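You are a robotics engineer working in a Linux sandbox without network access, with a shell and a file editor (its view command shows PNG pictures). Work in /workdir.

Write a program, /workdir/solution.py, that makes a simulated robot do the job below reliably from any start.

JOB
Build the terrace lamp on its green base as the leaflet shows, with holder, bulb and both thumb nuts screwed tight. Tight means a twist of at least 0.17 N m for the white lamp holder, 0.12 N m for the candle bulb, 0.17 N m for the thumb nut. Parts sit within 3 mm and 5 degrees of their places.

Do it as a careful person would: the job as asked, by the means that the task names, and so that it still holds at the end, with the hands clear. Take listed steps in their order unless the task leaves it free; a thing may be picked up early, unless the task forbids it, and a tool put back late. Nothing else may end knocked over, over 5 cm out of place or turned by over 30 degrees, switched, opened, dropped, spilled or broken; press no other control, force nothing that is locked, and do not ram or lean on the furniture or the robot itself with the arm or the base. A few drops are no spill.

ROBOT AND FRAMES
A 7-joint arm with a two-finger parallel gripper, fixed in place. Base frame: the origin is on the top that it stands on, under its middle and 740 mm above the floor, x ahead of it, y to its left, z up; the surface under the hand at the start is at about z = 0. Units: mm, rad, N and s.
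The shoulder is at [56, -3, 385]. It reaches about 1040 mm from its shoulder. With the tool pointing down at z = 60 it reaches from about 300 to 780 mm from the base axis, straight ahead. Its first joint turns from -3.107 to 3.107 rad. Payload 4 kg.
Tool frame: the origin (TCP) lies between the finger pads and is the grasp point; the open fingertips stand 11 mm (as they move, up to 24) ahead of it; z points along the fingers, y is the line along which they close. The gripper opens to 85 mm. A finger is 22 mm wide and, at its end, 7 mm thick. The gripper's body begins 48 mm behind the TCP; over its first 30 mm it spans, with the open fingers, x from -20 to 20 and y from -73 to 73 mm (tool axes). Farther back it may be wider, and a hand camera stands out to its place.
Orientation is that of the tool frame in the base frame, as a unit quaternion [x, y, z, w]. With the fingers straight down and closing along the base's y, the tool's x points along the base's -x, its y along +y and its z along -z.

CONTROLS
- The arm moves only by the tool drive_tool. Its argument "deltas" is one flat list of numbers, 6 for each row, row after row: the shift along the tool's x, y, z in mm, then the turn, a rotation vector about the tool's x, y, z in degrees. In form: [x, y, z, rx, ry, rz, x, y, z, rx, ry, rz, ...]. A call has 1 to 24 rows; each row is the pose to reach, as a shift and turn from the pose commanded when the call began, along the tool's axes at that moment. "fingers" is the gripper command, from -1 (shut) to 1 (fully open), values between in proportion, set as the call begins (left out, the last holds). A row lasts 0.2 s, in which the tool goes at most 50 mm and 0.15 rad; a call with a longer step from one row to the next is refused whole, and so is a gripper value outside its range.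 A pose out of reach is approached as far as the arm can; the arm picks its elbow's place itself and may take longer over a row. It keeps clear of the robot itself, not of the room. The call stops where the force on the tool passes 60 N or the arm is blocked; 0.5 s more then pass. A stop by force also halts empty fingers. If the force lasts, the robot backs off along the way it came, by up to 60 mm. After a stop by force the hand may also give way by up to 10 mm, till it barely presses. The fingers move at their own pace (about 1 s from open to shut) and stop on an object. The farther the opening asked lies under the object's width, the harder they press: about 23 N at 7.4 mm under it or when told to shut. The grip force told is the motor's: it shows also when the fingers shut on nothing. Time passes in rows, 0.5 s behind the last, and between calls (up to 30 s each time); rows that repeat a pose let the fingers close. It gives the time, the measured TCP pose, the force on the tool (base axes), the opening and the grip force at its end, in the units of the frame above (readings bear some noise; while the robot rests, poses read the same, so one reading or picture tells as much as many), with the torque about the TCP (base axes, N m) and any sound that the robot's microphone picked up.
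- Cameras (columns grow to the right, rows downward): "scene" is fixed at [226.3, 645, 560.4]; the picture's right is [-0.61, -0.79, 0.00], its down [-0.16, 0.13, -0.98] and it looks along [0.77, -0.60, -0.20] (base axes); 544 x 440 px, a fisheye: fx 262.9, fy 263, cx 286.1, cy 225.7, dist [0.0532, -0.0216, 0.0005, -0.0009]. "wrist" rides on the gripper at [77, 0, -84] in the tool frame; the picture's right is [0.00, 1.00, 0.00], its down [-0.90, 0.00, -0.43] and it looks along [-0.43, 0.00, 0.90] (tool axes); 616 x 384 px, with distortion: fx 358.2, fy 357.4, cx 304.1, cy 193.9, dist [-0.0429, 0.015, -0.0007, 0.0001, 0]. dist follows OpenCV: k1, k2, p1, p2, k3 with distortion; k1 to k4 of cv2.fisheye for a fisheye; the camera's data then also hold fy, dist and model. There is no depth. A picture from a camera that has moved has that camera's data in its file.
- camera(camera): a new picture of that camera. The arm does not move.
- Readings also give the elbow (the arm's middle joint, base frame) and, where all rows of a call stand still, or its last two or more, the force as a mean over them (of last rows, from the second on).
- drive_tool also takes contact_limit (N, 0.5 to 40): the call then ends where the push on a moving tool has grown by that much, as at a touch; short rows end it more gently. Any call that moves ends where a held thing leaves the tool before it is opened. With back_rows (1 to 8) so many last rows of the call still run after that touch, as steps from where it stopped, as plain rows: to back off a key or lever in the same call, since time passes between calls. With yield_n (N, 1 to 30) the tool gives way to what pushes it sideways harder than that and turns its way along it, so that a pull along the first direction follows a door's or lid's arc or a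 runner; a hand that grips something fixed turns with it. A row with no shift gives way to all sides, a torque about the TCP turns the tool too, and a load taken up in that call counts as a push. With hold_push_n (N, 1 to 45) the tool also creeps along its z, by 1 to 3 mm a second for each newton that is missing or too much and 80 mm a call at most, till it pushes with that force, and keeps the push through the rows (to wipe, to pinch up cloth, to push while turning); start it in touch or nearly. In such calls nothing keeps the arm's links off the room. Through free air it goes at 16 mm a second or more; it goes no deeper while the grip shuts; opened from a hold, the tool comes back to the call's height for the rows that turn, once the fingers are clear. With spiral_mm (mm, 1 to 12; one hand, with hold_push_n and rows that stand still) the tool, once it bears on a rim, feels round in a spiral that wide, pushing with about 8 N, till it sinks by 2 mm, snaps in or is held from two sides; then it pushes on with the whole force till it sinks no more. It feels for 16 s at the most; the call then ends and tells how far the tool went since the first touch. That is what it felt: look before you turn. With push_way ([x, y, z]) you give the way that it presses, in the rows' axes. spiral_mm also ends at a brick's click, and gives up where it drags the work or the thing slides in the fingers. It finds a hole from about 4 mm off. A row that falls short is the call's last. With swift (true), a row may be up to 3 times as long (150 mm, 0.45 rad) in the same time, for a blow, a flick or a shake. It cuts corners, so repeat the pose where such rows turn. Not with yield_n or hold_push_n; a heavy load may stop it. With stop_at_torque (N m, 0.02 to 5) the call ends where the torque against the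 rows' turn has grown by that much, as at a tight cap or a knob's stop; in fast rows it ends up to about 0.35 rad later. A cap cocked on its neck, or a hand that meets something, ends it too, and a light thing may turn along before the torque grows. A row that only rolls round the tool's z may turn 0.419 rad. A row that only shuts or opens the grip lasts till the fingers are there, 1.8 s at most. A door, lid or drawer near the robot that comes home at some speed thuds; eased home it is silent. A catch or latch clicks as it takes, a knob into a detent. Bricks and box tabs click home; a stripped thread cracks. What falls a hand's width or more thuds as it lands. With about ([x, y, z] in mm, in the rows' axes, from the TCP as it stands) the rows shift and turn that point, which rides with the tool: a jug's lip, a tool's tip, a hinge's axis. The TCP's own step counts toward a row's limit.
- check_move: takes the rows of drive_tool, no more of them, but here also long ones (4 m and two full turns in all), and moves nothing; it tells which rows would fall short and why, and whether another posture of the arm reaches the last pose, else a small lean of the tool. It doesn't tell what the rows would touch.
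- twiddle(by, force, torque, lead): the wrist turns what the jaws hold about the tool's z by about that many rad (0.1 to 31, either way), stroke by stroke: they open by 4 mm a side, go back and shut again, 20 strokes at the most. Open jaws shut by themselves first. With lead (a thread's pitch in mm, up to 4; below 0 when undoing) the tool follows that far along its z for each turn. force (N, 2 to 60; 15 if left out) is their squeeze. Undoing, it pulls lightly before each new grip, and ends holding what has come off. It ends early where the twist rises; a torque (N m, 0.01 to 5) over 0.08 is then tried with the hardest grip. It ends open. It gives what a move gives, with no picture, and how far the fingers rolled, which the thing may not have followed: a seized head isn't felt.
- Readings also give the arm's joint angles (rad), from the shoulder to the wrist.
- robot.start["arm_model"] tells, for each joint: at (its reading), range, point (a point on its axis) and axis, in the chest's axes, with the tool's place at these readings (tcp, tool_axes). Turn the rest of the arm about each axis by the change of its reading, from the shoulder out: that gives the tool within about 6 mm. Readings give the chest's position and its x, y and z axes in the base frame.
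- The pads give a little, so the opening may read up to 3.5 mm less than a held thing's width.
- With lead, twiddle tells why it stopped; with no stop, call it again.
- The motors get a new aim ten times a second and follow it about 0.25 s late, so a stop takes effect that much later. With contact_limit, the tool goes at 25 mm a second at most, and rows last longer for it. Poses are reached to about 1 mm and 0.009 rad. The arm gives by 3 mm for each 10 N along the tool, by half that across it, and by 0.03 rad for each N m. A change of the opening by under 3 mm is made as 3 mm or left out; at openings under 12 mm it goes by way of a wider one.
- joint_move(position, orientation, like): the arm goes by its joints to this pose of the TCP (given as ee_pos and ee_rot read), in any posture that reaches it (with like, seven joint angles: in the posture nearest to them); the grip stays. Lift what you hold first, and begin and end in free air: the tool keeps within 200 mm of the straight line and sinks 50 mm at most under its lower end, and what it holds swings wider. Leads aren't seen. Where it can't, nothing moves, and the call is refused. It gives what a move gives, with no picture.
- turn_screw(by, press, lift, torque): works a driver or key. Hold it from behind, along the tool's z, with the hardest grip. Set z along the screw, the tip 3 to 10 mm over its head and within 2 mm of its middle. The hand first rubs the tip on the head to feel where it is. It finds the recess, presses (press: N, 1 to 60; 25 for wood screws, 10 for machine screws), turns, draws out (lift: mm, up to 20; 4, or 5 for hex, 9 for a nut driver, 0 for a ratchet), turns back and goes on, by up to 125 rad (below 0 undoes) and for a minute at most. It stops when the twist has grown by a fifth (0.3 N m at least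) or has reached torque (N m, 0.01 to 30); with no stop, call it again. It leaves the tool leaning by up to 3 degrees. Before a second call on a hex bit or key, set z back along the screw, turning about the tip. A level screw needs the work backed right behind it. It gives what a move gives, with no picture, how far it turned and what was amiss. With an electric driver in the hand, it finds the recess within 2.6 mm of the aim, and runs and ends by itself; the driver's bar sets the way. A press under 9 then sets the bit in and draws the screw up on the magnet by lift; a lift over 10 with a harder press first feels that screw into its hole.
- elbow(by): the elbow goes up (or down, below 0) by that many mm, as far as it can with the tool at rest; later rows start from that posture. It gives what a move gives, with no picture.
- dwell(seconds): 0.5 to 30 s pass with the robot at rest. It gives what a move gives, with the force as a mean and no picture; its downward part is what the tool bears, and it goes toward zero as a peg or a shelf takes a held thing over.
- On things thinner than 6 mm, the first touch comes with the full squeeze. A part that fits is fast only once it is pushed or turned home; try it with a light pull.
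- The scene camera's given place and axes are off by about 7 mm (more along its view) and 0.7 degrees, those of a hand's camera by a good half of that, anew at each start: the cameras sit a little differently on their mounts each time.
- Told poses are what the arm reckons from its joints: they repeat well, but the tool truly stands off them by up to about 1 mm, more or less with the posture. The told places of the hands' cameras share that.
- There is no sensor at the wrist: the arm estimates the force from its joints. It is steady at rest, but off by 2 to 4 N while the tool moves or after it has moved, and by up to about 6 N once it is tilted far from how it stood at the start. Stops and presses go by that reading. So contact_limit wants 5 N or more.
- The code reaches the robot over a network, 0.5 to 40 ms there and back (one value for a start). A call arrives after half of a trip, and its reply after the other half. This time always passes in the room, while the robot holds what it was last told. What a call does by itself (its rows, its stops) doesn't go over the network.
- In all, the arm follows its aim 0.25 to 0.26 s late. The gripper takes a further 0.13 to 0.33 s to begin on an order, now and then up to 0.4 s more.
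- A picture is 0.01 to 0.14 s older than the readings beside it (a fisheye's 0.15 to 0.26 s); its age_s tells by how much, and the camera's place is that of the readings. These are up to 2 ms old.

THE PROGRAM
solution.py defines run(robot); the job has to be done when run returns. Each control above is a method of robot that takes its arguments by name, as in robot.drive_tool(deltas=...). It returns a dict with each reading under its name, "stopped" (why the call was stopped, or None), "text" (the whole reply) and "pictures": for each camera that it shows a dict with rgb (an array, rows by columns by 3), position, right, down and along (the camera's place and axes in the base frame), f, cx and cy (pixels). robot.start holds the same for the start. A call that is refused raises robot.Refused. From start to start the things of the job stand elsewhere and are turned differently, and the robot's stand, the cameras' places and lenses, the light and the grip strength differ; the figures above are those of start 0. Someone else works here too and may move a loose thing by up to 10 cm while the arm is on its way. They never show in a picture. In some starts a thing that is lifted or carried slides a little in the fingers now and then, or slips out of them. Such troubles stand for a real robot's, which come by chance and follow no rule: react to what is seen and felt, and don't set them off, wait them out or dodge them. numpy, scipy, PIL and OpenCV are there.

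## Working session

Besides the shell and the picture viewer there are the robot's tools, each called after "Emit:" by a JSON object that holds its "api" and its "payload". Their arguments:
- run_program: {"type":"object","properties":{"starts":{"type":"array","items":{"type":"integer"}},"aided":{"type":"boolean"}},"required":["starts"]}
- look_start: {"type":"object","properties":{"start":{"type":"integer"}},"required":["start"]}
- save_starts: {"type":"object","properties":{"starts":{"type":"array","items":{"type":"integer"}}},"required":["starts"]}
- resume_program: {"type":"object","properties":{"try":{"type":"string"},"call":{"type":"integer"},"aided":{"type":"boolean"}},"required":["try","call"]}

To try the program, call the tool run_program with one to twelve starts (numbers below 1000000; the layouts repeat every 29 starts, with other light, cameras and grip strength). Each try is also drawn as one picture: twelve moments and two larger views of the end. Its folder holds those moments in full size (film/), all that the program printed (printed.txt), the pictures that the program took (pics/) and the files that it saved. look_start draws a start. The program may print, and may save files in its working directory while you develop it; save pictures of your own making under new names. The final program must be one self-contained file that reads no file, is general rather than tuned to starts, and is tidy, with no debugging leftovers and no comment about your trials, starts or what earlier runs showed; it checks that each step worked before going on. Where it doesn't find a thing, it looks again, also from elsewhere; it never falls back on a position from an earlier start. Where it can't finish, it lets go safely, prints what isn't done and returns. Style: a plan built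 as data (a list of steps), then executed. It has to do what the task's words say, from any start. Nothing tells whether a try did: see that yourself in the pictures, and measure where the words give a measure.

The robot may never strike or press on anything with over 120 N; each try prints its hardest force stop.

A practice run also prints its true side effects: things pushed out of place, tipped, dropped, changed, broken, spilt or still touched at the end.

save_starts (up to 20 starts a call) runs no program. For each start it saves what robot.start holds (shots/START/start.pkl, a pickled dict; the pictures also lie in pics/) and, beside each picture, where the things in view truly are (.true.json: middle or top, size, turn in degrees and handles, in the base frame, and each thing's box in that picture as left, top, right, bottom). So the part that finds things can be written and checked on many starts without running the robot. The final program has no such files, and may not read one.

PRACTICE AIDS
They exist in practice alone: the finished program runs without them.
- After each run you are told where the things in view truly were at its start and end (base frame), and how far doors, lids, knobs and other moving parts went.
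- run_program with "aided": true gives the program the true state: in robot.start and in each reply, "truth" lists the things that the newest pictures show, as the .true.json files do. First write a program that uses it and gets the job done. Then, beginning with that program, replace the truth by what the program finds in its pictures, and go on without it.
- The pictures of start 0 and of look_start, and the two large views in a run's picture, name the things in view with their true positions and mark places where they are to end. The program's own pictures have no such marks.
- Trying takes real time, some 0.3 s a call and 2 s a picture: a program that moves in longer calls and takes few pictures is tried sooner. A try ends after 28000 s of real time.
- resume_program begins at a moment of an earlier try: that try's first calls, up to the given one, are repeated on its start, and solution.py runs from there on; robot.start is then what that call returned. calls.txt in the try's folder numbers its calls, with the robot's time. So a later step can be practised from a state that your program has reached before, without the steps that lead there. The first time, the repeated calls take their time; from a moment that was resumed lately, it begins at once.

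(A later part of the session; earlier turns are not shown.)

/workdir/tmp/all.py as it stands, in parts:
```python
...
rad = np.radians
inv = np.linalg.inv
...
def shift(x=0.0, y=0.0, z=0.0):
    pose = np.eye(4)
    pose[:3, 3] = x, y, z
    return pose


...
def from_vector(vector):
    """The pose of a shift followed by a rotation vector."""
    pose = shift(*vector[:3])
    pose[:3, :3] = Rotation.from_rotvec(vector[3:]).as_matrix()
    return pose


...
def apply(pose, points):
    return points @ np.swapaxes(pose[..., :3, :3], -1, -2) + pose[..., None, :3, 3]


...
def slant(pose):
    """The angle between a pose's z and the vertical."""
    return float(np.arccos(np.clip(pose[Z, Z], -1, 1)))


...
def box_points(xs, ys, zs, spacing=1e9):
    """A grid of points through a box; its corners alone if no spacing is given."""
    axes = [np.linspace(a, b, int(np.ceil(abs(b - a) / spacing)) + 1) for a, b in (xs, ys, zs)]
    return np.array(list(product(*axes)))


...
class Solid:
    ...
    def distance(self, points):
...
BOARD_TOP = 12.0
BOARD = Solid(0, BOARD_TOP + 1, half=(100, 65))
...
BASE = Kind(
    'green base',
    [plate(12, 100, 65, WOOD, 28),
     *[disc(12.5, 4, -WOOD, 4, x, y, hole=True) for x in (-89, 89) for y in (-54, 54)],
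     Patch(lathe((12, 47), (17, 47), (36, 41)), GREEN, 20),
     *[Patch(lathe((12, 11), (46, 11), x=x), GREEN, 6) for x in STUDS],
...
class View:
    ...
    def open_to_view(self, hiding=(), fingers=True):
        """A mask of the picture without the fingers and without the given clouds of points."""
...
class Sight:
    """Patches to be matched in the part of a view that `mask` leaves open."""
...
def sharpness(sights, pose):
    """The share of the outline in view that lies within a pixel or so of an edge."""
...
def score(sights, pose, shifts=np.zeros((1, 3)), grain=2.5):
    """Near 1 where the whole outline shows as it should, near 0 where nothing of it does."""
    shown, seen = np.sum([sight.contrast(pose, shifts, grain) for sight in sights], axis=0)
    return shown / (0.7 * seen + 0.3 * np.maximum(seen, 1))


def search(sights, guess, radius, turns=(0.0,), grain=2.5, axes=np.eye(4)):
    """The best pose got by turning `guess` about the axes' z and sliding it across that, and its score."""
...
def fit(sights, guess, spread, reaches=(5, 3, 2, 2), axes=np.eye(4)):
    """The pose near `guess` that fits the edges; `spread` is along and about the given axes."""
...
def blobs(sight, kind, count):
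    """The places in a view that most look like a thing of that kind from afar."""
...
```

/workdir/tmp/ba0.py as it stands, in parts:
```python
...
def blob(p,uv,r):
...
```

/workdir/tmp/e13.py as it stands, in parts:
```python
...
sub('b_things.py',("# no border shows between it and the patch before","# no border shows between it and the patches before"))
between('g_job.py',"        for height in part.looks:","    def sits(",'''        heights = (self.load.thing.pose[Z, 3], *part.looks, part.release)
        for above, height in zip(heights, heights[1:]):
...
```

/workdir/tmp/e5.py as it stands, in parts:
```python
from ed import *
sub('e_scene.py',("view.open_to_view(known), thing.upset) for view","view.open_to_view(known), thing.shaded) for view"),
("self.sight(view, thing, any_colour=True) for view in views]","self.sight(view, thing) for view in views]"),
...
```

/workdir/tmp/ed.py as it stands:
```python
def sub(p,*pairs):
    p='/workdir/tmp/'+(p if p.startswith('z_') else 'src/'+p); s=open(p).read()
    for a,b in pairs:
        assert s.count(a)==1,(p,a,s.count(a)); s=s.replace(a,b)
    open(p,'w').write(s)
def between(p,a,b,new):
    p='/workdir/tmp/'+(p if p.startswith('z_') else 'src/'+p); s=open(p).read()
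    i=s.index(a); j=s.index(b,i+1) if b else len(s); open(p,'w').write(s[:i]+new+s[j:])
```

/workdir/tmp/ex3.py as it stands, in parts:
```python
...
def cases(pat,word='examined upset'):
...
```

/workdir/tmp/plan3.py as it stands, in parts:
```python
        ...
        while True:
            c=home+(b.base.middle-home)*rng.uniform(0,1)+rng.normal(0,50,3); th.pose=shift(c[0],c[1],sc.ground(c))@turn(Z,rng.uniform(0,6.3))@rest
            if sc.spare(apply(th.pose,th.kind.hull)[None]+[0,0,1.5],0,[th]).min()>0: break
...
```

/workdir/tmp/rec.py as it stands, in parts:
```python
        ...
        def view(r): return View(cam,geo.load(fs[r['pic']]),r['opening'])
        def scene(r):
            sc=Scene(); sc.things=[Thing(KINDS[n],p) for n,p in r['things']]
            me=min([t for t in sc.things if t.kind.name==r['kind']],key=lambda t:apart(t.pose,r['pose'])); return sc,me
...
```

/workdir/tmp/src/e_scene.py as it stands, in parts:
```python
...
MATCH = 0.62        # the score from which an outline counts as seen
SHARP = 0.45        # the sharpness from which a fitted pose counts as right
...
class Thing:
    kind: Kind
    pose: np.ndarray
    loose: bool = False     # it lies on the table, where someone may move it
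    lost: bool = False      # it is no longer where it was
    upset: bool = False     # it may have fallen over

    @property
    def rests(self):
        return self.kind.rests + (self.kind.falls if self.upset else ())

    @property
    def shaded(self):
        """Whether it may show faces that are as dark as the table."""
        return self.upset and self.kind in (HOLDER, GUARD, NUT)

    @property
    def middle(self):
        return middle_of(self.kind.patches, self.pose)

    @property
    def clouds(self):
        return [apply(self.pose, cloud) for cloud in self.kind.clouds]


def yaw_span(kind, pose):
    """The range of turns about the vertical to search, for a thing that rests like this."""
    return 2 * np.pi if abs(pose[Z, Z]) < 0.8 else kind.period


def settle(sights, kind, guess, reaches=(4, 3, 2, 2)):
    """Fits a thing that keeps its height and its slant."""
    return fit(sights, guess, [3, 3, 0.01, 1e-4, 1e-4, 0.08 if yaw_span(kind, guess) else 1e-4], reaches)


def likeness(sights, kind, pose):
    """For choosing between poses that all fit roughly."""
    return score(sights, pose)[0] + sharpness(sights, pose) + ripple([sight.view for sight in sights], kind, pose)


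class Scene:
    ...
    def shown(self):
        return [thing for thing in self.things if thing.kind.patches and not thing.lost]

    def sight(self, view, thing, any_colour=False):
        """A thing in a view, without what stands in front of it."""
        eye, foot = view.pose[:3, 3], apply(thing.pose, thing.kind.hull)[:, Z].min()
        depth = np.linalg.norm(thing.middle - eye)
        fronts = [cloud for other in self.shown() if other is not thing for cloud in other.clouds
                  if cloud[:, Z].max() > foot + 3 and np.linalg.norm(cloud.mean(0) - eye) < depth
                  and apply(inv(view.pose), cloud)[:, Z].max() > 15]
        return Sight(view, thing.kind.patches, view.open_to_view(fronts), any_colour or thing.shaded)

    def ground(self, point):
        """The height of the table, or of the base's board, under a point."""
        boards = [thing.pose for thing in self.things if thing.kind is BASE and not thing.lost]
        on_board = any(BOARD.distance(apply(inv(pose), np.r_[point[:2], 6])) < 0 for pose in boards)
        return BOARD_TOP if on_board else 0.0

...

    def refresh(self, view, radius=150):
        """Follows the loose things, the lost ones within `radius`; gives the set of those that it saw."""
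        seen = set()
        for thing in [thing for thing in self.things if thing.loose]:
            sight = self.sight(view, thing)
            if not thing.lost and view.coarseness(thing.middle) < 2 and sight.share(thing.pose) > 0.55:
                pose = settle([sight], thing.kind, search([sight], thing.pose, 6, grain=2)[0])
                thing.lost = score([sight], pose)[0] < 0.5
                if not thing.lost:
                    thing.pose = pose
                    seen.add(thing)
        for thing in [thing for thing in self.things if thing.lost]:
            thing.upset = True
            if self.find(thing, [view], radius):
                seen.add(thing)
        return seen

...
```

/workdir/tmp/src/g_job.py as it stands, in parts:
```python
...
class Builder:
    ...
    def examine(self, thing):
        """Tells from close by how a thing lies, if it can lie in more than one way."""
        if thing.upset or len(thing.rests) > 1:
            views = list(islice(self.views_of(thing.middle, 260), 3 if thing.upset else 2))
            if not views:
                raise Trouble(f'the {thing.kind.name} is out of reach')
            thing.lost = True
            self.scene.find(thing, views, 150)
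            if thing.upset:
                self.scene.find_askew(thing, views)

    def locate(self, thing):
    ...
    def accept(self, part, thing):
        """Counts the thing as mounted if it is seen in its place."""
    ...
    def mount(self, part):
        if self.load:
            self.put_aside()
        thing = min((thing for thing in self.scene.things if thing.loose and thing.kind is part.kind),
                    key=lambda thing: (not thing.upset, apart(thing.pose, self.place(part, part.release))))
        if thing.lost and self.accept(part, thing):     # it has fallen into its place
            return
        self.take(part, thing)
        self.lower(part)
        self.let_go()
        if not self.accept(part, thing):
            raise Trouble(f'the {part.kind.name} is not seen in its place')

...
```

```bash
cd /workdir/tmp; python - <<'E'
from ed import *
between('e_scene.py',"    def ground(self","    def refresh(",'''    def grounds(self, point):
        """The heights of the table and, if it is under the point, of the base's board."""
        boards = [thing.pose for thing in self.things if thing.kind is BASE and not thing.lost]
        on_board = any(BOARD.distance(apply(inv(pose), np.r_[point[:2], 6])) < 10 for pose in boards)
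        return (0.0, BOARD_TOP) if on_board else (0.0,)

    def find(self, thing, views, radius):
        """Looks for a lost thing within `radius` of where it was; tells whether it is found."""
        kind, size = thing.kind, thing.kind.blob[1]
        known = [cloud for other in self.shown() for solid, cloud in zip(other.kind.solids, other.clouds)
                 if not (thing.upset and solid is BOARD)]
        sights = [Sight(view, kind.patches, view.open_to_view(known), thing.shaded) for view in views]
        found = []
        for sight in sights:
            places = [shift(*place[:2], ground) for place in blobs(sight, kind, 6 if thing.upset else 4)
                      for ground in self.grounds(place) if np.linalg.norm((place - thing.middle)[:2]) < radius]
            for place, rest in product(places, thing.rests):
                turns = np.arange(0, yaw_span(kind, rest) + 1e-3, rad(7.5))
                pose, value = search([sight], place @ rest, (1.5 if thing.upset else 0.8) * size, turns,
                                     max(size / 9, 2.5))
                if value > 0.3:
                    found.append(settle(sights, kind, pose))
        found = [pose for pose in found if score(sights, pose)[0] > thing.match]
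        if found:
            thing.pose, thing.lost = max(found, key=lambda pose: likeness(sights, kind, pose)), False
        return not thing.lost

    def find_askew(self, thing, views, guess):
        """Looks for a thing that leans or hangs on something, close to `guess`."""
        trial = Thing(thing.kind, guess, upset=True)
        sights, pivot = [self.sight(view, trial, without=thing) for view in views], shift(*trial.middle)
        tips = [pivot @ from_vector(np.r_[0, 0, rise, tip]) @ inv(pivot)
                for rise in range(0, 31, 6) for tip in box_points((-0.2, 0.2), (-0.2, 0.2), (0, 0), spacing=0.2)]
        turns = rad(np.arange(-15, 16, 5)) if yaw_span(thing.kind, guess) else (0.0,)
        starts = sorted((search(sights, tip @ guess, 12, turns) for tip in tips), key=lambda item: -item[1])
        poses = [fit(sights, start, [3, 3, 3, 0.1, 0.1, 0.1]) for start, _ in starts[:8]]
        pose = max(poses, key=lambda pose: likeness(sights, thing.kind, pose))
        to_beat = SHARP if thing.lost else sharpness([self.sight(view, thing) for view in views], thing.pose) + 0.12
        if sharpness(sights, pose) > to_beat and score(sights, pose)[0] > MATCH:
            thing.pose, thing.lost = pose, False

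''')
sub('e_scene.py',("""    @property
    def middle(self):""","""    @property
    def match(self):
        \"\"\"The score from which it counts as found; edges of any colour are easier to come by.\"\"\"
        return MATCH + 0.16 * self.shaded

    @property
    def middle(self):"""),
("def sight(self, view, thing, any_colour=False):","def sight(self, view, thing, any_colour=False, without=None):"),
("for other in self.shown() if other is not thing for cloud","for other in self.shown() if other not in (thing, without) for cloud"))
sub('g_job.py',("""            thing.lost = True
            self.scene.find(thing, views, 150)
            if thing.upset:
                self.scene.find_askew(thing, views)
""","""            guess, thing.lost = thing.pose, True
            if self.scene.find(thing, views, 150) and thing.upset:
                self.scene.find_askew(thing, views, thing.pose)
            if thing.upset:
                self.scene.find_askew(thing, views, guess)
"""),
("""        if thing.lost and self.accept(part, thing):     # it has fallen into its place
            return
""","""        at_the_lamp = np.linalg.norm((thing.middle - self.base.middle)[:2]) < 120
        if (thing.lost or thing.upset and at_the_lamp) and self.accept(part, thing):    # it fell into its place
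            return
"""))
E
sed -i 's/sc.ground(c)/sc.grounds(c)[-1]/' plan3.py
cat > ex4.py <<'E'
from ex3 import *
n=0
for name,b,part,th,V,l in cases(sys.argv[1]):
    if int(name.split('p')[1])>118 or len(sys.argv)>2 and not any(w in name for w in sys.argv[2:]): continue
    ax=sum(v.pose[:3,3]+260*v.pose[:3,2] for v in V)/3
    th.pose=b.place(part,part.release if part.thread else part.seat) if np.linalg.norm((ax-b.base.middle)[:2])<130 else shift(ax[0],ax[1]); th.lost=False; th.upset=True
    b.views_of=lambda *a:iter(V); t0=time.time(); b.examine(th); S=[b.scene.sight(v,th) for v in V]
    print(name,l[15:75],'=>','LOST' if th.lost else '%d s%.2f sh%.2f'%(np.degrees(slant(th.pose)),score(S,th.pose)[0],sharpness(S,th.pose)),apply(inv(b.base.pose),th.pose[:3,3])[0].round(),round(time.time()-t0),flush=True)
E
export OMP_NUM_THREADS=1; timeout 570 python ex4.py '057_start30[2-4]' > o1.txt 2>&1 & timeout 570 python ex4.py '057_start30[5-9]' > o2.txt 2>&1; wait; cat o1.txt o2.txt
```

```text
57302p19 white lamp holder 90 err [  4.8 -86.8 -29. ] tilt 0 p19 => 0 s0.98 sh0.65 [-0. -0. 42.] 7
57302p24 white lamp holder 101 err [ 78.3 -44.5 -29.5] tilt 0 p24 => 1 s0.92 sh0.65 [ 1. -1. 41.] 8
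57302p27 white lamp holder 95 err [-59.5 -13.  -32.2] tilt 0 p27 => LOST [-0. -0. 41.] 6
57302p30 white lamp holder 75 err [-23.2 -53.2 -27.6] tilt 0 p30 => 0 s0.95 sh0.65 [-0. -0. 41.] 9
57302p33 white lamp holder 85 err [ 62.6 -58.7 -28.7] tilt 0 p33 => 90 s0.83 sh0.55 [-69. -12.  15.] 9
57302p38 white lamp holder 80 err [-54.3 -20.3 -29.2] tilt 0 p38 => LOST [-0. -0. 41.] 6
57302p41 white lamp holder 105 err [-21.7 -53.9 -28.9] tilt 0 p41 => 71 s0.78 sh0.59 [-21.  65.  11.] 8
57303p19 white lamp holder 0 err [-0.5  0.3 -0.5] tilt 0 p19 => 0 s0.97 sh0.73 [ 63. -85.   0.] 9
57303p40 candle bulb 101 err [-0.4 -0.4  0. ] tilt 102 p40 => 101 s0.91 sh0.67 [-206. -114.   26.] 5
57303p76 brass guard 95 err [ 5.1 -9.3 11.9] tilt 94 p76 => 94 s0.96 sh0.64 [109.  29.  39.] 59
57303p80 brass guard 95 err [ 6.2 -2.8 11.9] tilt 94 p80 => 94 s0.91 sh0.62 [109.  29.  39.] 82
57303p88 brass guard 0 err [ 0.6  0.5 -0.5] tilt 0 p88 => 0 s0.98 sh0.60 [ -44. -231.    0.] 14
57304p61 lamp glass 92 err [-0.9  0.9  0. ] tilt 92 p61 => 92 s0.97 sh0.70 [-52. 123.  31.] 3
57304p78 LOST brass guard 95 err [ 11.7   3.7 -89.1] tilt 5 p78 => 13 s0.90 sh0.44 [ 0.  0. 72.] 90
57304p82 LOST brass guard 95 err [  6.2   1.5 -89.1] tilt 5 p82 => 5 s0.94 sh0.68 [ 0.  1. 72.] 90
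57304p91 LOST brass guard 0 err [ -4.9  -0.6 -25.4] tilt 5 p91 => LOST [ 0.  0. 46.] 83
57305p18 white lamp holder 180 err [-0.2  0.2 -0.5] tilt 180 p18 => 179 s0.94 sh0.78 [ -19. -112.   31.] 10
57305p26 white lamp holder 90 err [-0.3 -0.1  0. ] tilt 90 p26 => 90 s0.91 sh0.66 [ 128. -133.   15.] 5
57305p72 LOST lamp glass 0 err [-205.1 -126.5   67.3] tilt 92 p72 => LOST [ 0.  0. 41.] 2
57305p77 lamp glass 92 err [0.7 0.5 0. ] tilt 92 p77 => 91 s0.94 sh0.67 [249. 162.  31.] 3
57305p101 LOST brass guard 0 err [ -4.9   3.5 -25.7] tilt 5 p101 => LOST [ 0.  0. 46.] 79
57305p106 LOST brass guard 119 err [-66.8  40.2 -82.8] tilt 5 p106 => 4 s0.96 sh0.63 [-0. -0. 72.] 88
57305p115 LOST brass guard 0 err [ -4.9   3.3 -25.7] tilt 5 p115 => LOST [ 0.  0. 46.] 81
57306p32 candle bulb 102 err [-0.9 -1.3  0. ] tilt 101 p32 => 101 s0.91 sh0.73 [-168. -219.   26.] 7
57306p53 red gasket 23 err [-0.9 -0.6  0.3] tilt 23 p53 => 23 s1.00 sh0.83 [-35.  67.  12.] 2
57306p60 red gasket 19 err [-0.5 -1.3  0.3] tilt 18 p60 => 19 s1.00 sh0.90 [-35.  74.  10.] 2
57306p90 LOST lamp glass 0 err [ 199.3 -285.    67.5] tilt 92 p90 => LOST [ 0.  0. 41.] 2
57306p95 lamp glass 92 err [ 0.3 -0.3 -0. ] tilt 92 p95 => 92 s1.00 sh0.72 [ 165. -329.   31.] 2
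57306p96 lamp glass 75 err [5.1 6.6 1.1] tilt 92 p96 => 92 s0.99 sh0.70 [ 166. -329.   31.] 3
57306p107 LOST lamp glass 0 err [ 199.4 -285.    67.5] tilt 92 p107 => LOST [-0.  0. 41.] 2
57306p112 lamp glass 92 err [ 0.5 -0.3 -0. ] tilt 92 p112 => 92 s1.00 sh0.71 [ 166. -329.   31.] 3
57306p113 lamp glass 75 err [5.4 6.5 1.1] tilt 92 p113 => 91 s1.00 sh0.70 [ 166. -329.   31.] 3
57307p19 white lamp holder 0 err [-0.8 -0.9 -0.5] tilt 0 p19 => 0 s0.95 sh0.68 [  62. -162.    0.] 5
57307p40 candle bulb 82 err [ 0.3 -0.7 -0. ] tilt 82 p40 => 82 s0.96 sh0.62 [ 67. 179.  11.] 7
57307p85 thumb nut 0 err [-0.3 -0.4 -0. ] tilt 0 p85 => 0 s1.00 sh0.71 [-117.  -91.    0.] 6
57308p32 candle bulb 102 err [ 0.5  0.6 -0. ] tilt 101 p32 => 101 s0.72 sh0.52 [-182. -216.   27.] 5
57308p52 red gasket 13 err [-0.9  0.4  0.5] tilt 13 p52 => LOST [-152.  -26.    0.] 1
57308p66 lamp glass 0 err [-0.   0.3 -0.5] tilt 0 p66 => LOST [-0.  0. 41.] 1
57308p89 thumb nut 90 err [ 27.1 118.5  17. ] tilt 180 p89 => LOST [-66.  -0.  56.] 6
57308p92 thumb nut 180 err [-0.5 -0.5  0. ] tilt 180 p92 => 179 s0.94 sh0.65 [ 27. 181.  14.] 6
57308p100 thumb nut 92 err [-0.5 -0.7 -1.3] tilt 90 p100 => 94 s0.94 sh0.74 [ 205. -214.   13.] 3
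57308p108 thumb nut 90 err [ 0.1 -0.2 -0. ] tilt 90 p108 => LOST [ 232. -245.    0.] 2
57309p19 white lamp holder 90 err [0.1 0.5 0. ] tilt 90 p19 => 90 s0.83 sh0.65 [ -43. -186.   15.] 5
57309p57 lamp glass 0 err [-0.3 -0.1 -0.5] tilt 0 p57 => 0 s0.90 sh0.58 [ 178. -102.    0.] 2
57309p65 lamp glass 0 err [ 0.7 -0.3 -0.5] tilt 0 p65 => 0 s0.90 sh0.60 [ 178. -101.    0.] 2
57309p84 LOST brass guard 95 err [  1.7  -1.7 -77.1] tilt 0 p84 => 0 s0.95 sh0.57 [ 1. -0. 59.] 78
57309p90 LOST brass guard 119 err [ 40.3  14.1 -70.8] tilt 0 p90 => 0 s0.96 sh0.62 [ 1.  0. 59.] 84
```

```bash
cd /workdir && ls tmp/src && wc -l tmp/src/*.py && cat tmp/build.sh && ls runs | tail -12
```

```text
a_geom.py
b_things.py
c_see.py
d_arm.py
e_scene.py
f_plan.py
g_job.py
h_plan.py
  229 tmp/src/a_geom.py
  147 tmp/src/b_things.py
  317 tmp/src/c_see.py
   60 tmp/src/d_arm.py
  148 tmp/src/e_scene.py
  167 tmp/src/f_plan.py
  494 tmp/src/g_job.py
   62 tmp/src/h_plan.py
 1624 total
#!/bin/sh
cd /workdir; cat tmp/src/*.py $@ > solution.py; python -m pyflakes solution.py 2>/dev/null; python -c "import ast;ast.parse(open('solution.py').read())"; wc -l solution.py
053_start296
054_start296
055_start296
056_start296
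057_start302
057_start303
057_start304
057_start305
057_start306
057_start307
057_start308
057_start309
```

```bash
cd /workdir && cat tmp/src/a_geom.py tmp/src/b_things.py
```

```text
"""Builds the terrace lamp on its green base.

Lengths are in mm and angles in rad. A pose is a 4 x 4 matrix in the robot's base frame.
Every part has its origin in the middle of its foot and its z along its axis.
"""
from dataclasses import dataclass
from functools import cached_property, lru_cache
from itertools import chain, islice, product

import cv2
import numpy as np
from scipy.ndimage import gaussian_filter1d
from scipy.spatial.transform import Rotation

X, Y, Z = 0, 1, 2
rad = np.radians
inv = np.linalg.inv


class Trouble(Exception):
    """Something did not go as it should; the text says what."""


# ---------------------------------------------------------------- geometry

def shift(x=0.0, y=0.0, z=0.0):
    pose = np.eye(4)
    pose[:3, 3] = x, y, z
    return pose


def turn(axis, angle):
    """The turn about X, Y or Z; an array of angles gives an array of poses."""
    pose = np.tile(np.eye(4), np.shape(angle) + (1, 1))
    a, b = (axis + 1) % 3, (axis + 2) % 3
    pose[..., a, a] = pose[..., b, b] = np.cos(angle)
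    pose[..., b, a] = np.sin(angle)
    pose[..., a, b] = -np.sin(angle)
    return pose


def from_vector(vector):
    """The pose of a shift followed by a rotation vector."""
    pose = shift(*vector[:3])
    pose[:3, :3] = Rotation.from_rotvec(vector[3:]).as_matrix()
    return pose


def to_vector(pose):
    return np.r_[pose[:3, 3], Rotation.from_matrix(pose[:3, :3]).as_rotvec()]


def apply(pose, points):
    return points @ np.swapaxes(pose[..., :3, :3], -1, -2) + pose[..., None, :3, 3]


def moved_to(pose, position):
    pose = pose.copy()
    pose[..., :3, 3] = position
    return pose


def wrap(angle):
    return (angle + np.pi) % (2 * np.pi) - np.pi


def bearing(vector):
    return np.arctan2(vector[..., Y], vector[..., X])


def apart(a, b):
    return float(np.linalg.norm(a[:3, 3] - b[:3, 3]))


def slant(pose):
    """The angle between a pose's z and the vertical."""
    return float(np.arccos(np.clip(pose[Z, Z], -1, 1)))


def pointing(heading, lean):
    """A hand that points down, its camera toward `heading`, its fingers swung that way by `lean`."""
    return turn(Z, heading) @ turn(Y, -lean) @ turn(X, np.pi)


def box_points(xs, ys, zs, spacing=1e9):
    """A grid of points through a box; its corners alone if no spacing is given."""
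    axes = [np.linspace(a, b, int(np.ceil(abs(b - a) / spacing)) + 1) for a, b in (xs, ys, zs)]
    return np.array(list(product(*axes)))


def lathe(*profile, x=0.0, y=0.0, count=48):
    """Points on circles about an upright axis, from (height, radius) pairs."""
    angle = np.linspace(0, 2 * np.pi, count, endpoint=False)
    return np.concatenate([np.c_[x + r * np.cos(angle), y + r * np.sin(angle), np.full(count, h)]
                           for h, r in profile])


@dataclass(frozen=True)
class Solid:
    """An upright prism for keeping clear of: a rectangle of half sides `half`, grown by `radius`."""
    low: float
    high: float
    radius: float = 0.0
    half: tuple = (0.0, 0.0)
    centre: tuple = (0.0, 0.0)
    lean: float = 0.0       # tips it toward y

    def distance(self, points):
        if self.lean:
            points = apply(turn(X, self.lean), points)
        dx = np.abs(points[..., X] - self.centre[X]) - self.half[X]
        dy = np.abs(points[..., Y] - self.centre[Y]) - self.half[Y]
        side = np.hypot(np.maximum(dx, 0), np.maximum(dy, 0)) + np.minimum(np.maximum(dx, dy), 0) - self.radius
        end = np.maximum(self.low - points[..., Z], points[..., Z] - self.high)
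        return np.hypot(np.maximum(side, 0), np.maximum(end, 0)) + np.minimum(np.maximum(side, end), 0)

    def points(self):
        """Points on the surface."""
        heights = np.linspace(self.low, self.high, int((self.high - self.low) / 25) + 2)
        ring = lathe(*[(h, self.radius + 1e-6) for h in heights], count=12)
        ring[:, :2] += np.sign(ring[:, :2]) * self.half + self.centre
        return apply(turn(X, -self.lean), ring)


# ---------------------------------------------------------------- the robot's shape

UPPER_ARM, FOREARM, WRIST_TO_TCP = 420.8, 314.3, 309.5
ELBOW_BEND = (0.30, 2.47)       # the range of joint 4 that leaves room for small moves
CAMERA = shift(77, 0, -85) @ turn(Y, rad(-25.4)) @ turn(Z, np.pi / 2)
FULL_OPENING = 85.0


def fingertip(opening):
    """How far the fingertips stand ahead of the TCP; they swing on 57 mm links."""
    return np.sqrt(57.15 ** 2 - (opening / 2 - 5) ** 2) - 32.7


def finger_boxes(opening):
    """The boxes that make up both fingers, each with the room to leave round it."""
    y, z = opening / 2, fingertip(opening)
    finger = [((-8, 8), (y, y + 7), (z - 3, z), 2.0),
              ((-11, 11), (y, y + 7), (z - 37, z - 3), 2.0),
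              ((-9, 9), (y + 7, y + 14.5), (z - 37, z - 8), 2.0),
              ((-19, 19), (y + 3, y + 22), (z - 50, z - 37), 4.0),
              ((-12, 12), (y + 20, y + 32), (-50, z - 45), 4.0)]
    return [(xs, (side * ys[0], side * ys[1]), zs, room) for side in (1, -1) for xs, ys, zs, room in finger]


@lru_cache
def hand_points(opening):
    """Points all over the hand in the tool frame, and the room to leave round each."""
    body = [((-20, 20), (-70, 70), (-90, -50), 6.0),
            ((-58, -33), (-20, 20), (-122, -85), 8.0),
            ((65, 100), (-15, 15), (-120, -83), 8.0),
            ((37, 80), (-45, 45), (-165, -145), 10.0)]
    groups = [(box_points(*box[:3], spacing=11), box[3]) for box in finger_boxes(opening)]
    groups += [(box_points(*box[:3], spacing=20), box[3]) for box in body]
    groups.append((np.outer(np.arange(-120, -WRIST_TO_TCP - 20, -32), (0, 0, 1)), 56.0))
    return (np.concatenate([points for points, _ in groups]),
            np.concatenate([np.full(len(points), room) for points, room in groups]))


def flipped(joints):
    """The other posture of the wrist that gives the same pose."""
    return joints * (1, 1, 1, 1, 1, -1, 1) + (0, 0, 0, 0, np.pi, 0, np.pi)


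def twist(joints):
    """How far the wrist is wound up."""
    return joints[..., 4] ** 2 + 0.5 * joints[..., 6] ** 2


class Kinematics:
    """The arm as a planar chain with a spherical wrist."""

    def __init__(self, start):
        model = start['arm_model']
        points = np.array(model['point']) @ np.array(start['chest axes']) + start['chest position']
        self.shoulder = np.r_[points[0, :2], points[1, Z]]
        self.limits = np.transpose(model['range']) + [[0.05], [-0.05]]

    def forward(self, joints):
        """The poses of the tool and the places of the wrist and the elbow."""
        q = np.moveaxis(np.asarray(joints), -1, 0)
        elbow = shift(*self.shoulder) @ turn(Z, q[0]) @ turn(Y, q[1]) @ shift(z=UPPER_ARM)
        wrist = elbow @ turn(Z, -q[2]) @ turn(Y, q[3]) @ shift(z=FOREARM)
        tool = wrist @ turn(Z, -q[4]) @ turn(Y, q[5]) @ shift(z=WRIST_TO_TCP) @ turn(Z, np.pi - q[6])
        return tool, wrist[..., :3, 3], elbow[..., :3, 3]

    def wrist_of(self, tool):
        """The wrist's place, seen from the shoulder."""
        return tool[..., :3, 3] - WRIST_TO_TCP * tool[..., :3, Z] - self.shoulder

    def inverse(self, tool):
        """The joint angles with the elbow up, and whether they are well inside their ranges."""
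        wrist = self.wrist_of(tool)
        out, up = np.hypot(wrist[..., X], wrist[..., Y]), wrist[..., Z]
        cosine = (out ** 2 + up ** 2 - UPPER_ARM ** 2 - FOREARM ** 2) / (2 * UPPER_ARM * FOREARM)
        q1, q4 = bearing(wrist), np.arccos(np.clip(cosine, -1, 1))
        q2 = np.arctan2(out, up) - np.arctan2(FOREARM * np.sin(q4), UPPER_ARM + FOREARM * np.cos(q4))
        rest = turn(Y, -q2 - q4) @ turn(Z, -q1) @ tool
        q5, q6 = -bearing(rest[..., :3, Z]), np.arccos(np.clip(rest[..., Z, Z], -1, 1))
        q7 = np.pi - bearing((turn(Y, -q6) @ turn(Z, q5) @ rest)[..., :3, X])
        joints = wrap(np.stack([q1, q2, np.zeros_like(q1), q4, q5, q6, q7], -1))
        other = wrap(flipped(joints))
        joints = np.where((twist(other) < twist(joints))[..., None], other, joints)
        return joints, self.inside(joints) & (q4 > ELBOW_BEND[0]) & (q4 < ELBOW_BEND[1]) & (out > 150)

    def inside(self, joints):
        return ((joints > self.limits[0]) & (joints < self.limits[1])).all(-1)

    def follow(self, paths):
        """The joint angles along paths of the tool, without flips of the wrist, and which paths can be gone."""
        joints, reached = self.inverse(paths)
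        postures = np.moveaxis(joints, -2, 0)
        for before, now in zip(postures, postures[1:]):
            nearer = np.where(np.cos(now - before)[..., 4:5] < 0, flipped(now), now)
            now[...] = before + wrap(nearer - before)
        return joints, (reached & self.inside(joints)).all(-1)

    def raised(self, tool, height):
        """The pose lifted by `height`, and moved in or out if the arm could not reach it."""
        tool = tool.copy()
        tool[..., Z, 3] += height
        wrist = self.wrist_of(tool)
        out = np.hypot(wrist[..., X], wrist[..., Y])
        near, far = (np.sqrt(np.maximum(reach ** 2 - wrist[..., Z] ** 2, 170 ** 2)) for reach in (280, 725))
        tool[..., :2, 3] += (np.clip(out, near, far) / out - 1)[..., None] * wrist[..., :2]
        return tool


# ---------------------------------------------------------------- what the things look like

# Weights of red, green and blue by which a material exceeds its surroundings by 1 or more,
# in a picture whose table is (1, 1, 1).
WHITE = np.array([1.0, 1.0, 1.0])
BRASS = np.array([2.0, 1.2, -2.2])
CREAM = np.array([1.6, 1.4, -0.8])
RED = np.array([3.0, -3.0, 0.0])
GREEN = np.array([-2.5, 0.5, 0.0])
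GLASS = np.array([-5.0, 4.0, 4.0])
WOOD = np.array([4.0, 0.5, -3.0])
BLUE = np.array([-0.5, 0.0, 2.5])
ANY_COLOUR = np.zeros(3)


@dataclass(frozen=True, eq=False)
class Patch:
    """A convex piece of a thing whose outline shows. It covers the patches listed before it."""
    points: np.ndarray
    colour: np.ndarray
    samples: int
    hole: bool = False      # it covers nothing
    merges: bool = False    # no border shows between it and the patches before
    facing: int = 0         # 1 or -1 if it shows only from above or from below its first point


def disc(height, radius, colour, samples, x=0.0, y=0.0, **flags):
    return Patch(lathe((height, radius), x=x, y=y), colour, samples, **flags)


def lying(tilt, height, middle, spin=0):
    """The pose of a thing tipped by `tilt` degrees, the point `middle` of its axis at that height."""
    return shift(z=height) @ turn(Y, rad(tilt)) @ turn(Z, rad(spin)) @ shift(z=-middle)


def plate(height, half_x, half_y, colour, samples):
    return Patch(box_points((-half_x, half_x), (-half_y, half_y), (height, height)), colour, samples)


@dataclass(frozen=True, eq=False)
class Kind:
    """A kind of thing: how it looks, what room it takes and how it lies on the table."""
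    name: str
    patches: list
    solids: list
    blob: tuple = None                  # its colour, radius and middle height, seen from afar
    period: float = 0.0                 # the turn about its axis after which it is the same; 0 if round
    rests: tuple = (np.eye(4),)
    falls: tuple = ()                   # how else it may lie after a fall, on its side first
    ridges: np.ndarray = None           # lines of points that run across a thread

    @cached_property
    def clouds(self):
        return [solid.points() for solid in self.solids]

    @cached_property
    def hull(self):
        return np.concatenate(self.clouds)


STUDS = (-66.0, 66.0)
BOARD_TOP = 12.0
BOARD = Solid(0, BOARD_TOP + 1, half=(100, 65))

STAND = Kind(
    'stand', [],
    [Solid(0, 105, half=(110, 180), centre=(10, 35)), Solid(0, 2000, 30, centre=(-65, 175)),
     Solid(790, 1000, 115, centre=(-65, 175))])

WALL = Kind('wall', [], [Solid(0, 2000, half=(2000, 100), centre=(0, 100))])

BASE = Kind(
    'green base',
    [plate(12, 100, 65, WOOD, 28),
     *[disc(12.5, 4, -WOOD, 4, x, y, hole=True) for x in (-89, 89) for y in (-54, 54)],
     Patch(lathe((12, 47), (17, 47), (36, 41)), GREEN, 20),
     *[Patch(lathe((12, 11), (46, 11), x=x), GREEN, 6) for x in STUDS],
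     *[Patch(lathe((46, 3), (59, 3), (60, 2.2), x=x), BRASS, 4) for x in STUDS],
     Patch(lathe((38, 4.2), (43.7, 4.2)), BRASS, 4)],
    [BOARD, Solid(0, 36, 47), Solid(0, 48, 22.5), Solid(0, 36, half=(11, 62)),
     Solid(0, 36, 8, half=(66, 0)), *[Solid(0, 46, 11, centre=(x, 0)) for x in STUDS],
     *[Solid(0, 60, 3, centre=(x, 0)) for x in STUDS]],
    (GREEN + (0, 2, 0), 45, 36), np.pi)

LEAFLET = Kind(
    'leaflet',
    [Patch(np.array([(x, y, z) for x in (-210, 210) for y, z in ((0, 1), (152, 263))]), WHITE, 60)],
    [Solid(0, 305, half=(211, 20), centre=(0, 19), lean=rad(30)), Solid(0, 120, half=(211, 60), centre=(0, 135))])

BLOCK = Kind(
    'wooden block',
    [plate(24, 28, 28, WOOD, 24), disc(24, 7.5, -WOOD, 6, hole=True)],
    [Solid(0, 24, half=(28, 28))], (WOOD, 30, 24), np.pi / 2)

BATTEN = Kind(
    'batten',
    [plate(12, 45, 8, WOOD, 24), *[disc(12.5, 4, -WOOD, 4, x, hole=True) for x in (-39, 39)]],
    [Solid(0, 12, half=(46, 8))], (WOOD, 30, 12), np.pi)

HOLDER = Kind(
    'white lamp holder',
    [Patch(lathe((0, 15), (31, 15)), WHITE, 14),
     disc(31, 15, WHITE, 20, facing=1), disc(31, 8.2, -BLUE, 12, hole=True, facing=1),
     disc(0, 15, WHITE, 20, facing=-1), disc(0, 5, -WHITE, 12, hole=True, facing=-1)],
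    [Solid(0, 31, 15)], (WHITE, 15, 31), falls=(lying(90, 15, 15.5), lying(180, 15.5, 15.5)))

BULB = Kind(
    'candle bulb',
    [Patch(lathe((0.3, 3), (4.5, 6.6), (20.5, 6.6)), ANY_COLOUR, 12),
     Patch(lathe((20.5, 8.5), (36.5, 15.7), (47, 17.5), (57, 16.8), (69, 13), (79.5, 7.5), (84, 2.5)), CREAM, 40)],
    [Solid(0, 25, 8), Solid(25, 70, 17.5), Solid(70, 84, 11)], (CREAM, 22, 18),
    rests=(lying(101.5, 18, 42), lying(82, 17, 42)),
    ridges=box_points((-4, 4), (-4, 4), (0, 0), spacing=2)[:, None] + np.outer(np.arange(5, 18), (0, 0, 1)))

GASKET = Kind(
    'red gasket',
    [Patch(lathe((0, 29), (5, 29)), RED, 24), disc(2.5, 23.5, -RED, 20, hole=True)],
    [Solid(0, 5, 29)], (RED, 40, 15), rests=(np.eye(4), shift(z=12)))

LAMP_GLASS = Kind(
    'lamp glass',
    [Patch(lathe((0, 30), (5, 30)), GLASS, 24),
     Patch(lathe((5, 27), *[(88 + 23 * np.sin(a), 27 * np.cos(a)) for a in rad(np.arange(0, 91, 15))]),
           GLASS, 32, merges=True)],
    [Solid(0, 5, 30), Solid(0, 100, 27), Solid(100, 111, 22)], (GLASS, 32, 65), falls=(lying(92, 29, 55.5),))

GUARD = Kind(
    'brass guard',
    [Patch(box_points((-78, 78), (-11, 11), (0, 4)), BRASS, 40),
     Patch(lathe((0, 39), (4, 39)), BRASS, 20, merges=True),
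     *[disc(4, 3.7, -BRASS, 4, x, hole=True) for x in STUDS],
     disc(4, 27.8, -BRASS, 10, hole=True),
     Patch(lathe((113, 12), (127, 12)), BRASS, 24)],
    [Solid(0, 4, half=(78, 11)), Solid(0, 4, 39), Solid(0, 96, 34.5), Solid(96, 106, 29), Solid(106, 113, 22),
     Solid(113, 127, 12)],
    (BRASS, 50, 20), np.pi,
    falls=(lying(94.6, 35, 50, 79), lying(94.6, 35, 50, -79), lying(119, 46.7, 50, 10.5), lying(119, 46.7, 50, -10.5)))

NUT = Kind(
    'thumb nut',
    [Patch(lathe((4, 12.5), (14, 12.5)), BRASS, 12),
     disc(14, 12.5, BRASS, 18, facing=1), disc(14, 3, -BRASS, 8, hole=True, facing=1),
     disc(4, 12.5, BRASS, 18, facing=-1), Patch(lathe((4, 6), (0, 6)), ANY_COLOUR, 8, facing=-1),
     disc(0, 3, -BRASS, 8, hole=True, facing=-1)],
    [Solid(0, 14, 12.5)], (BRASS, 13, 14), falls=(lying(90, 12, 7), lying(180, 7, 7)))
```

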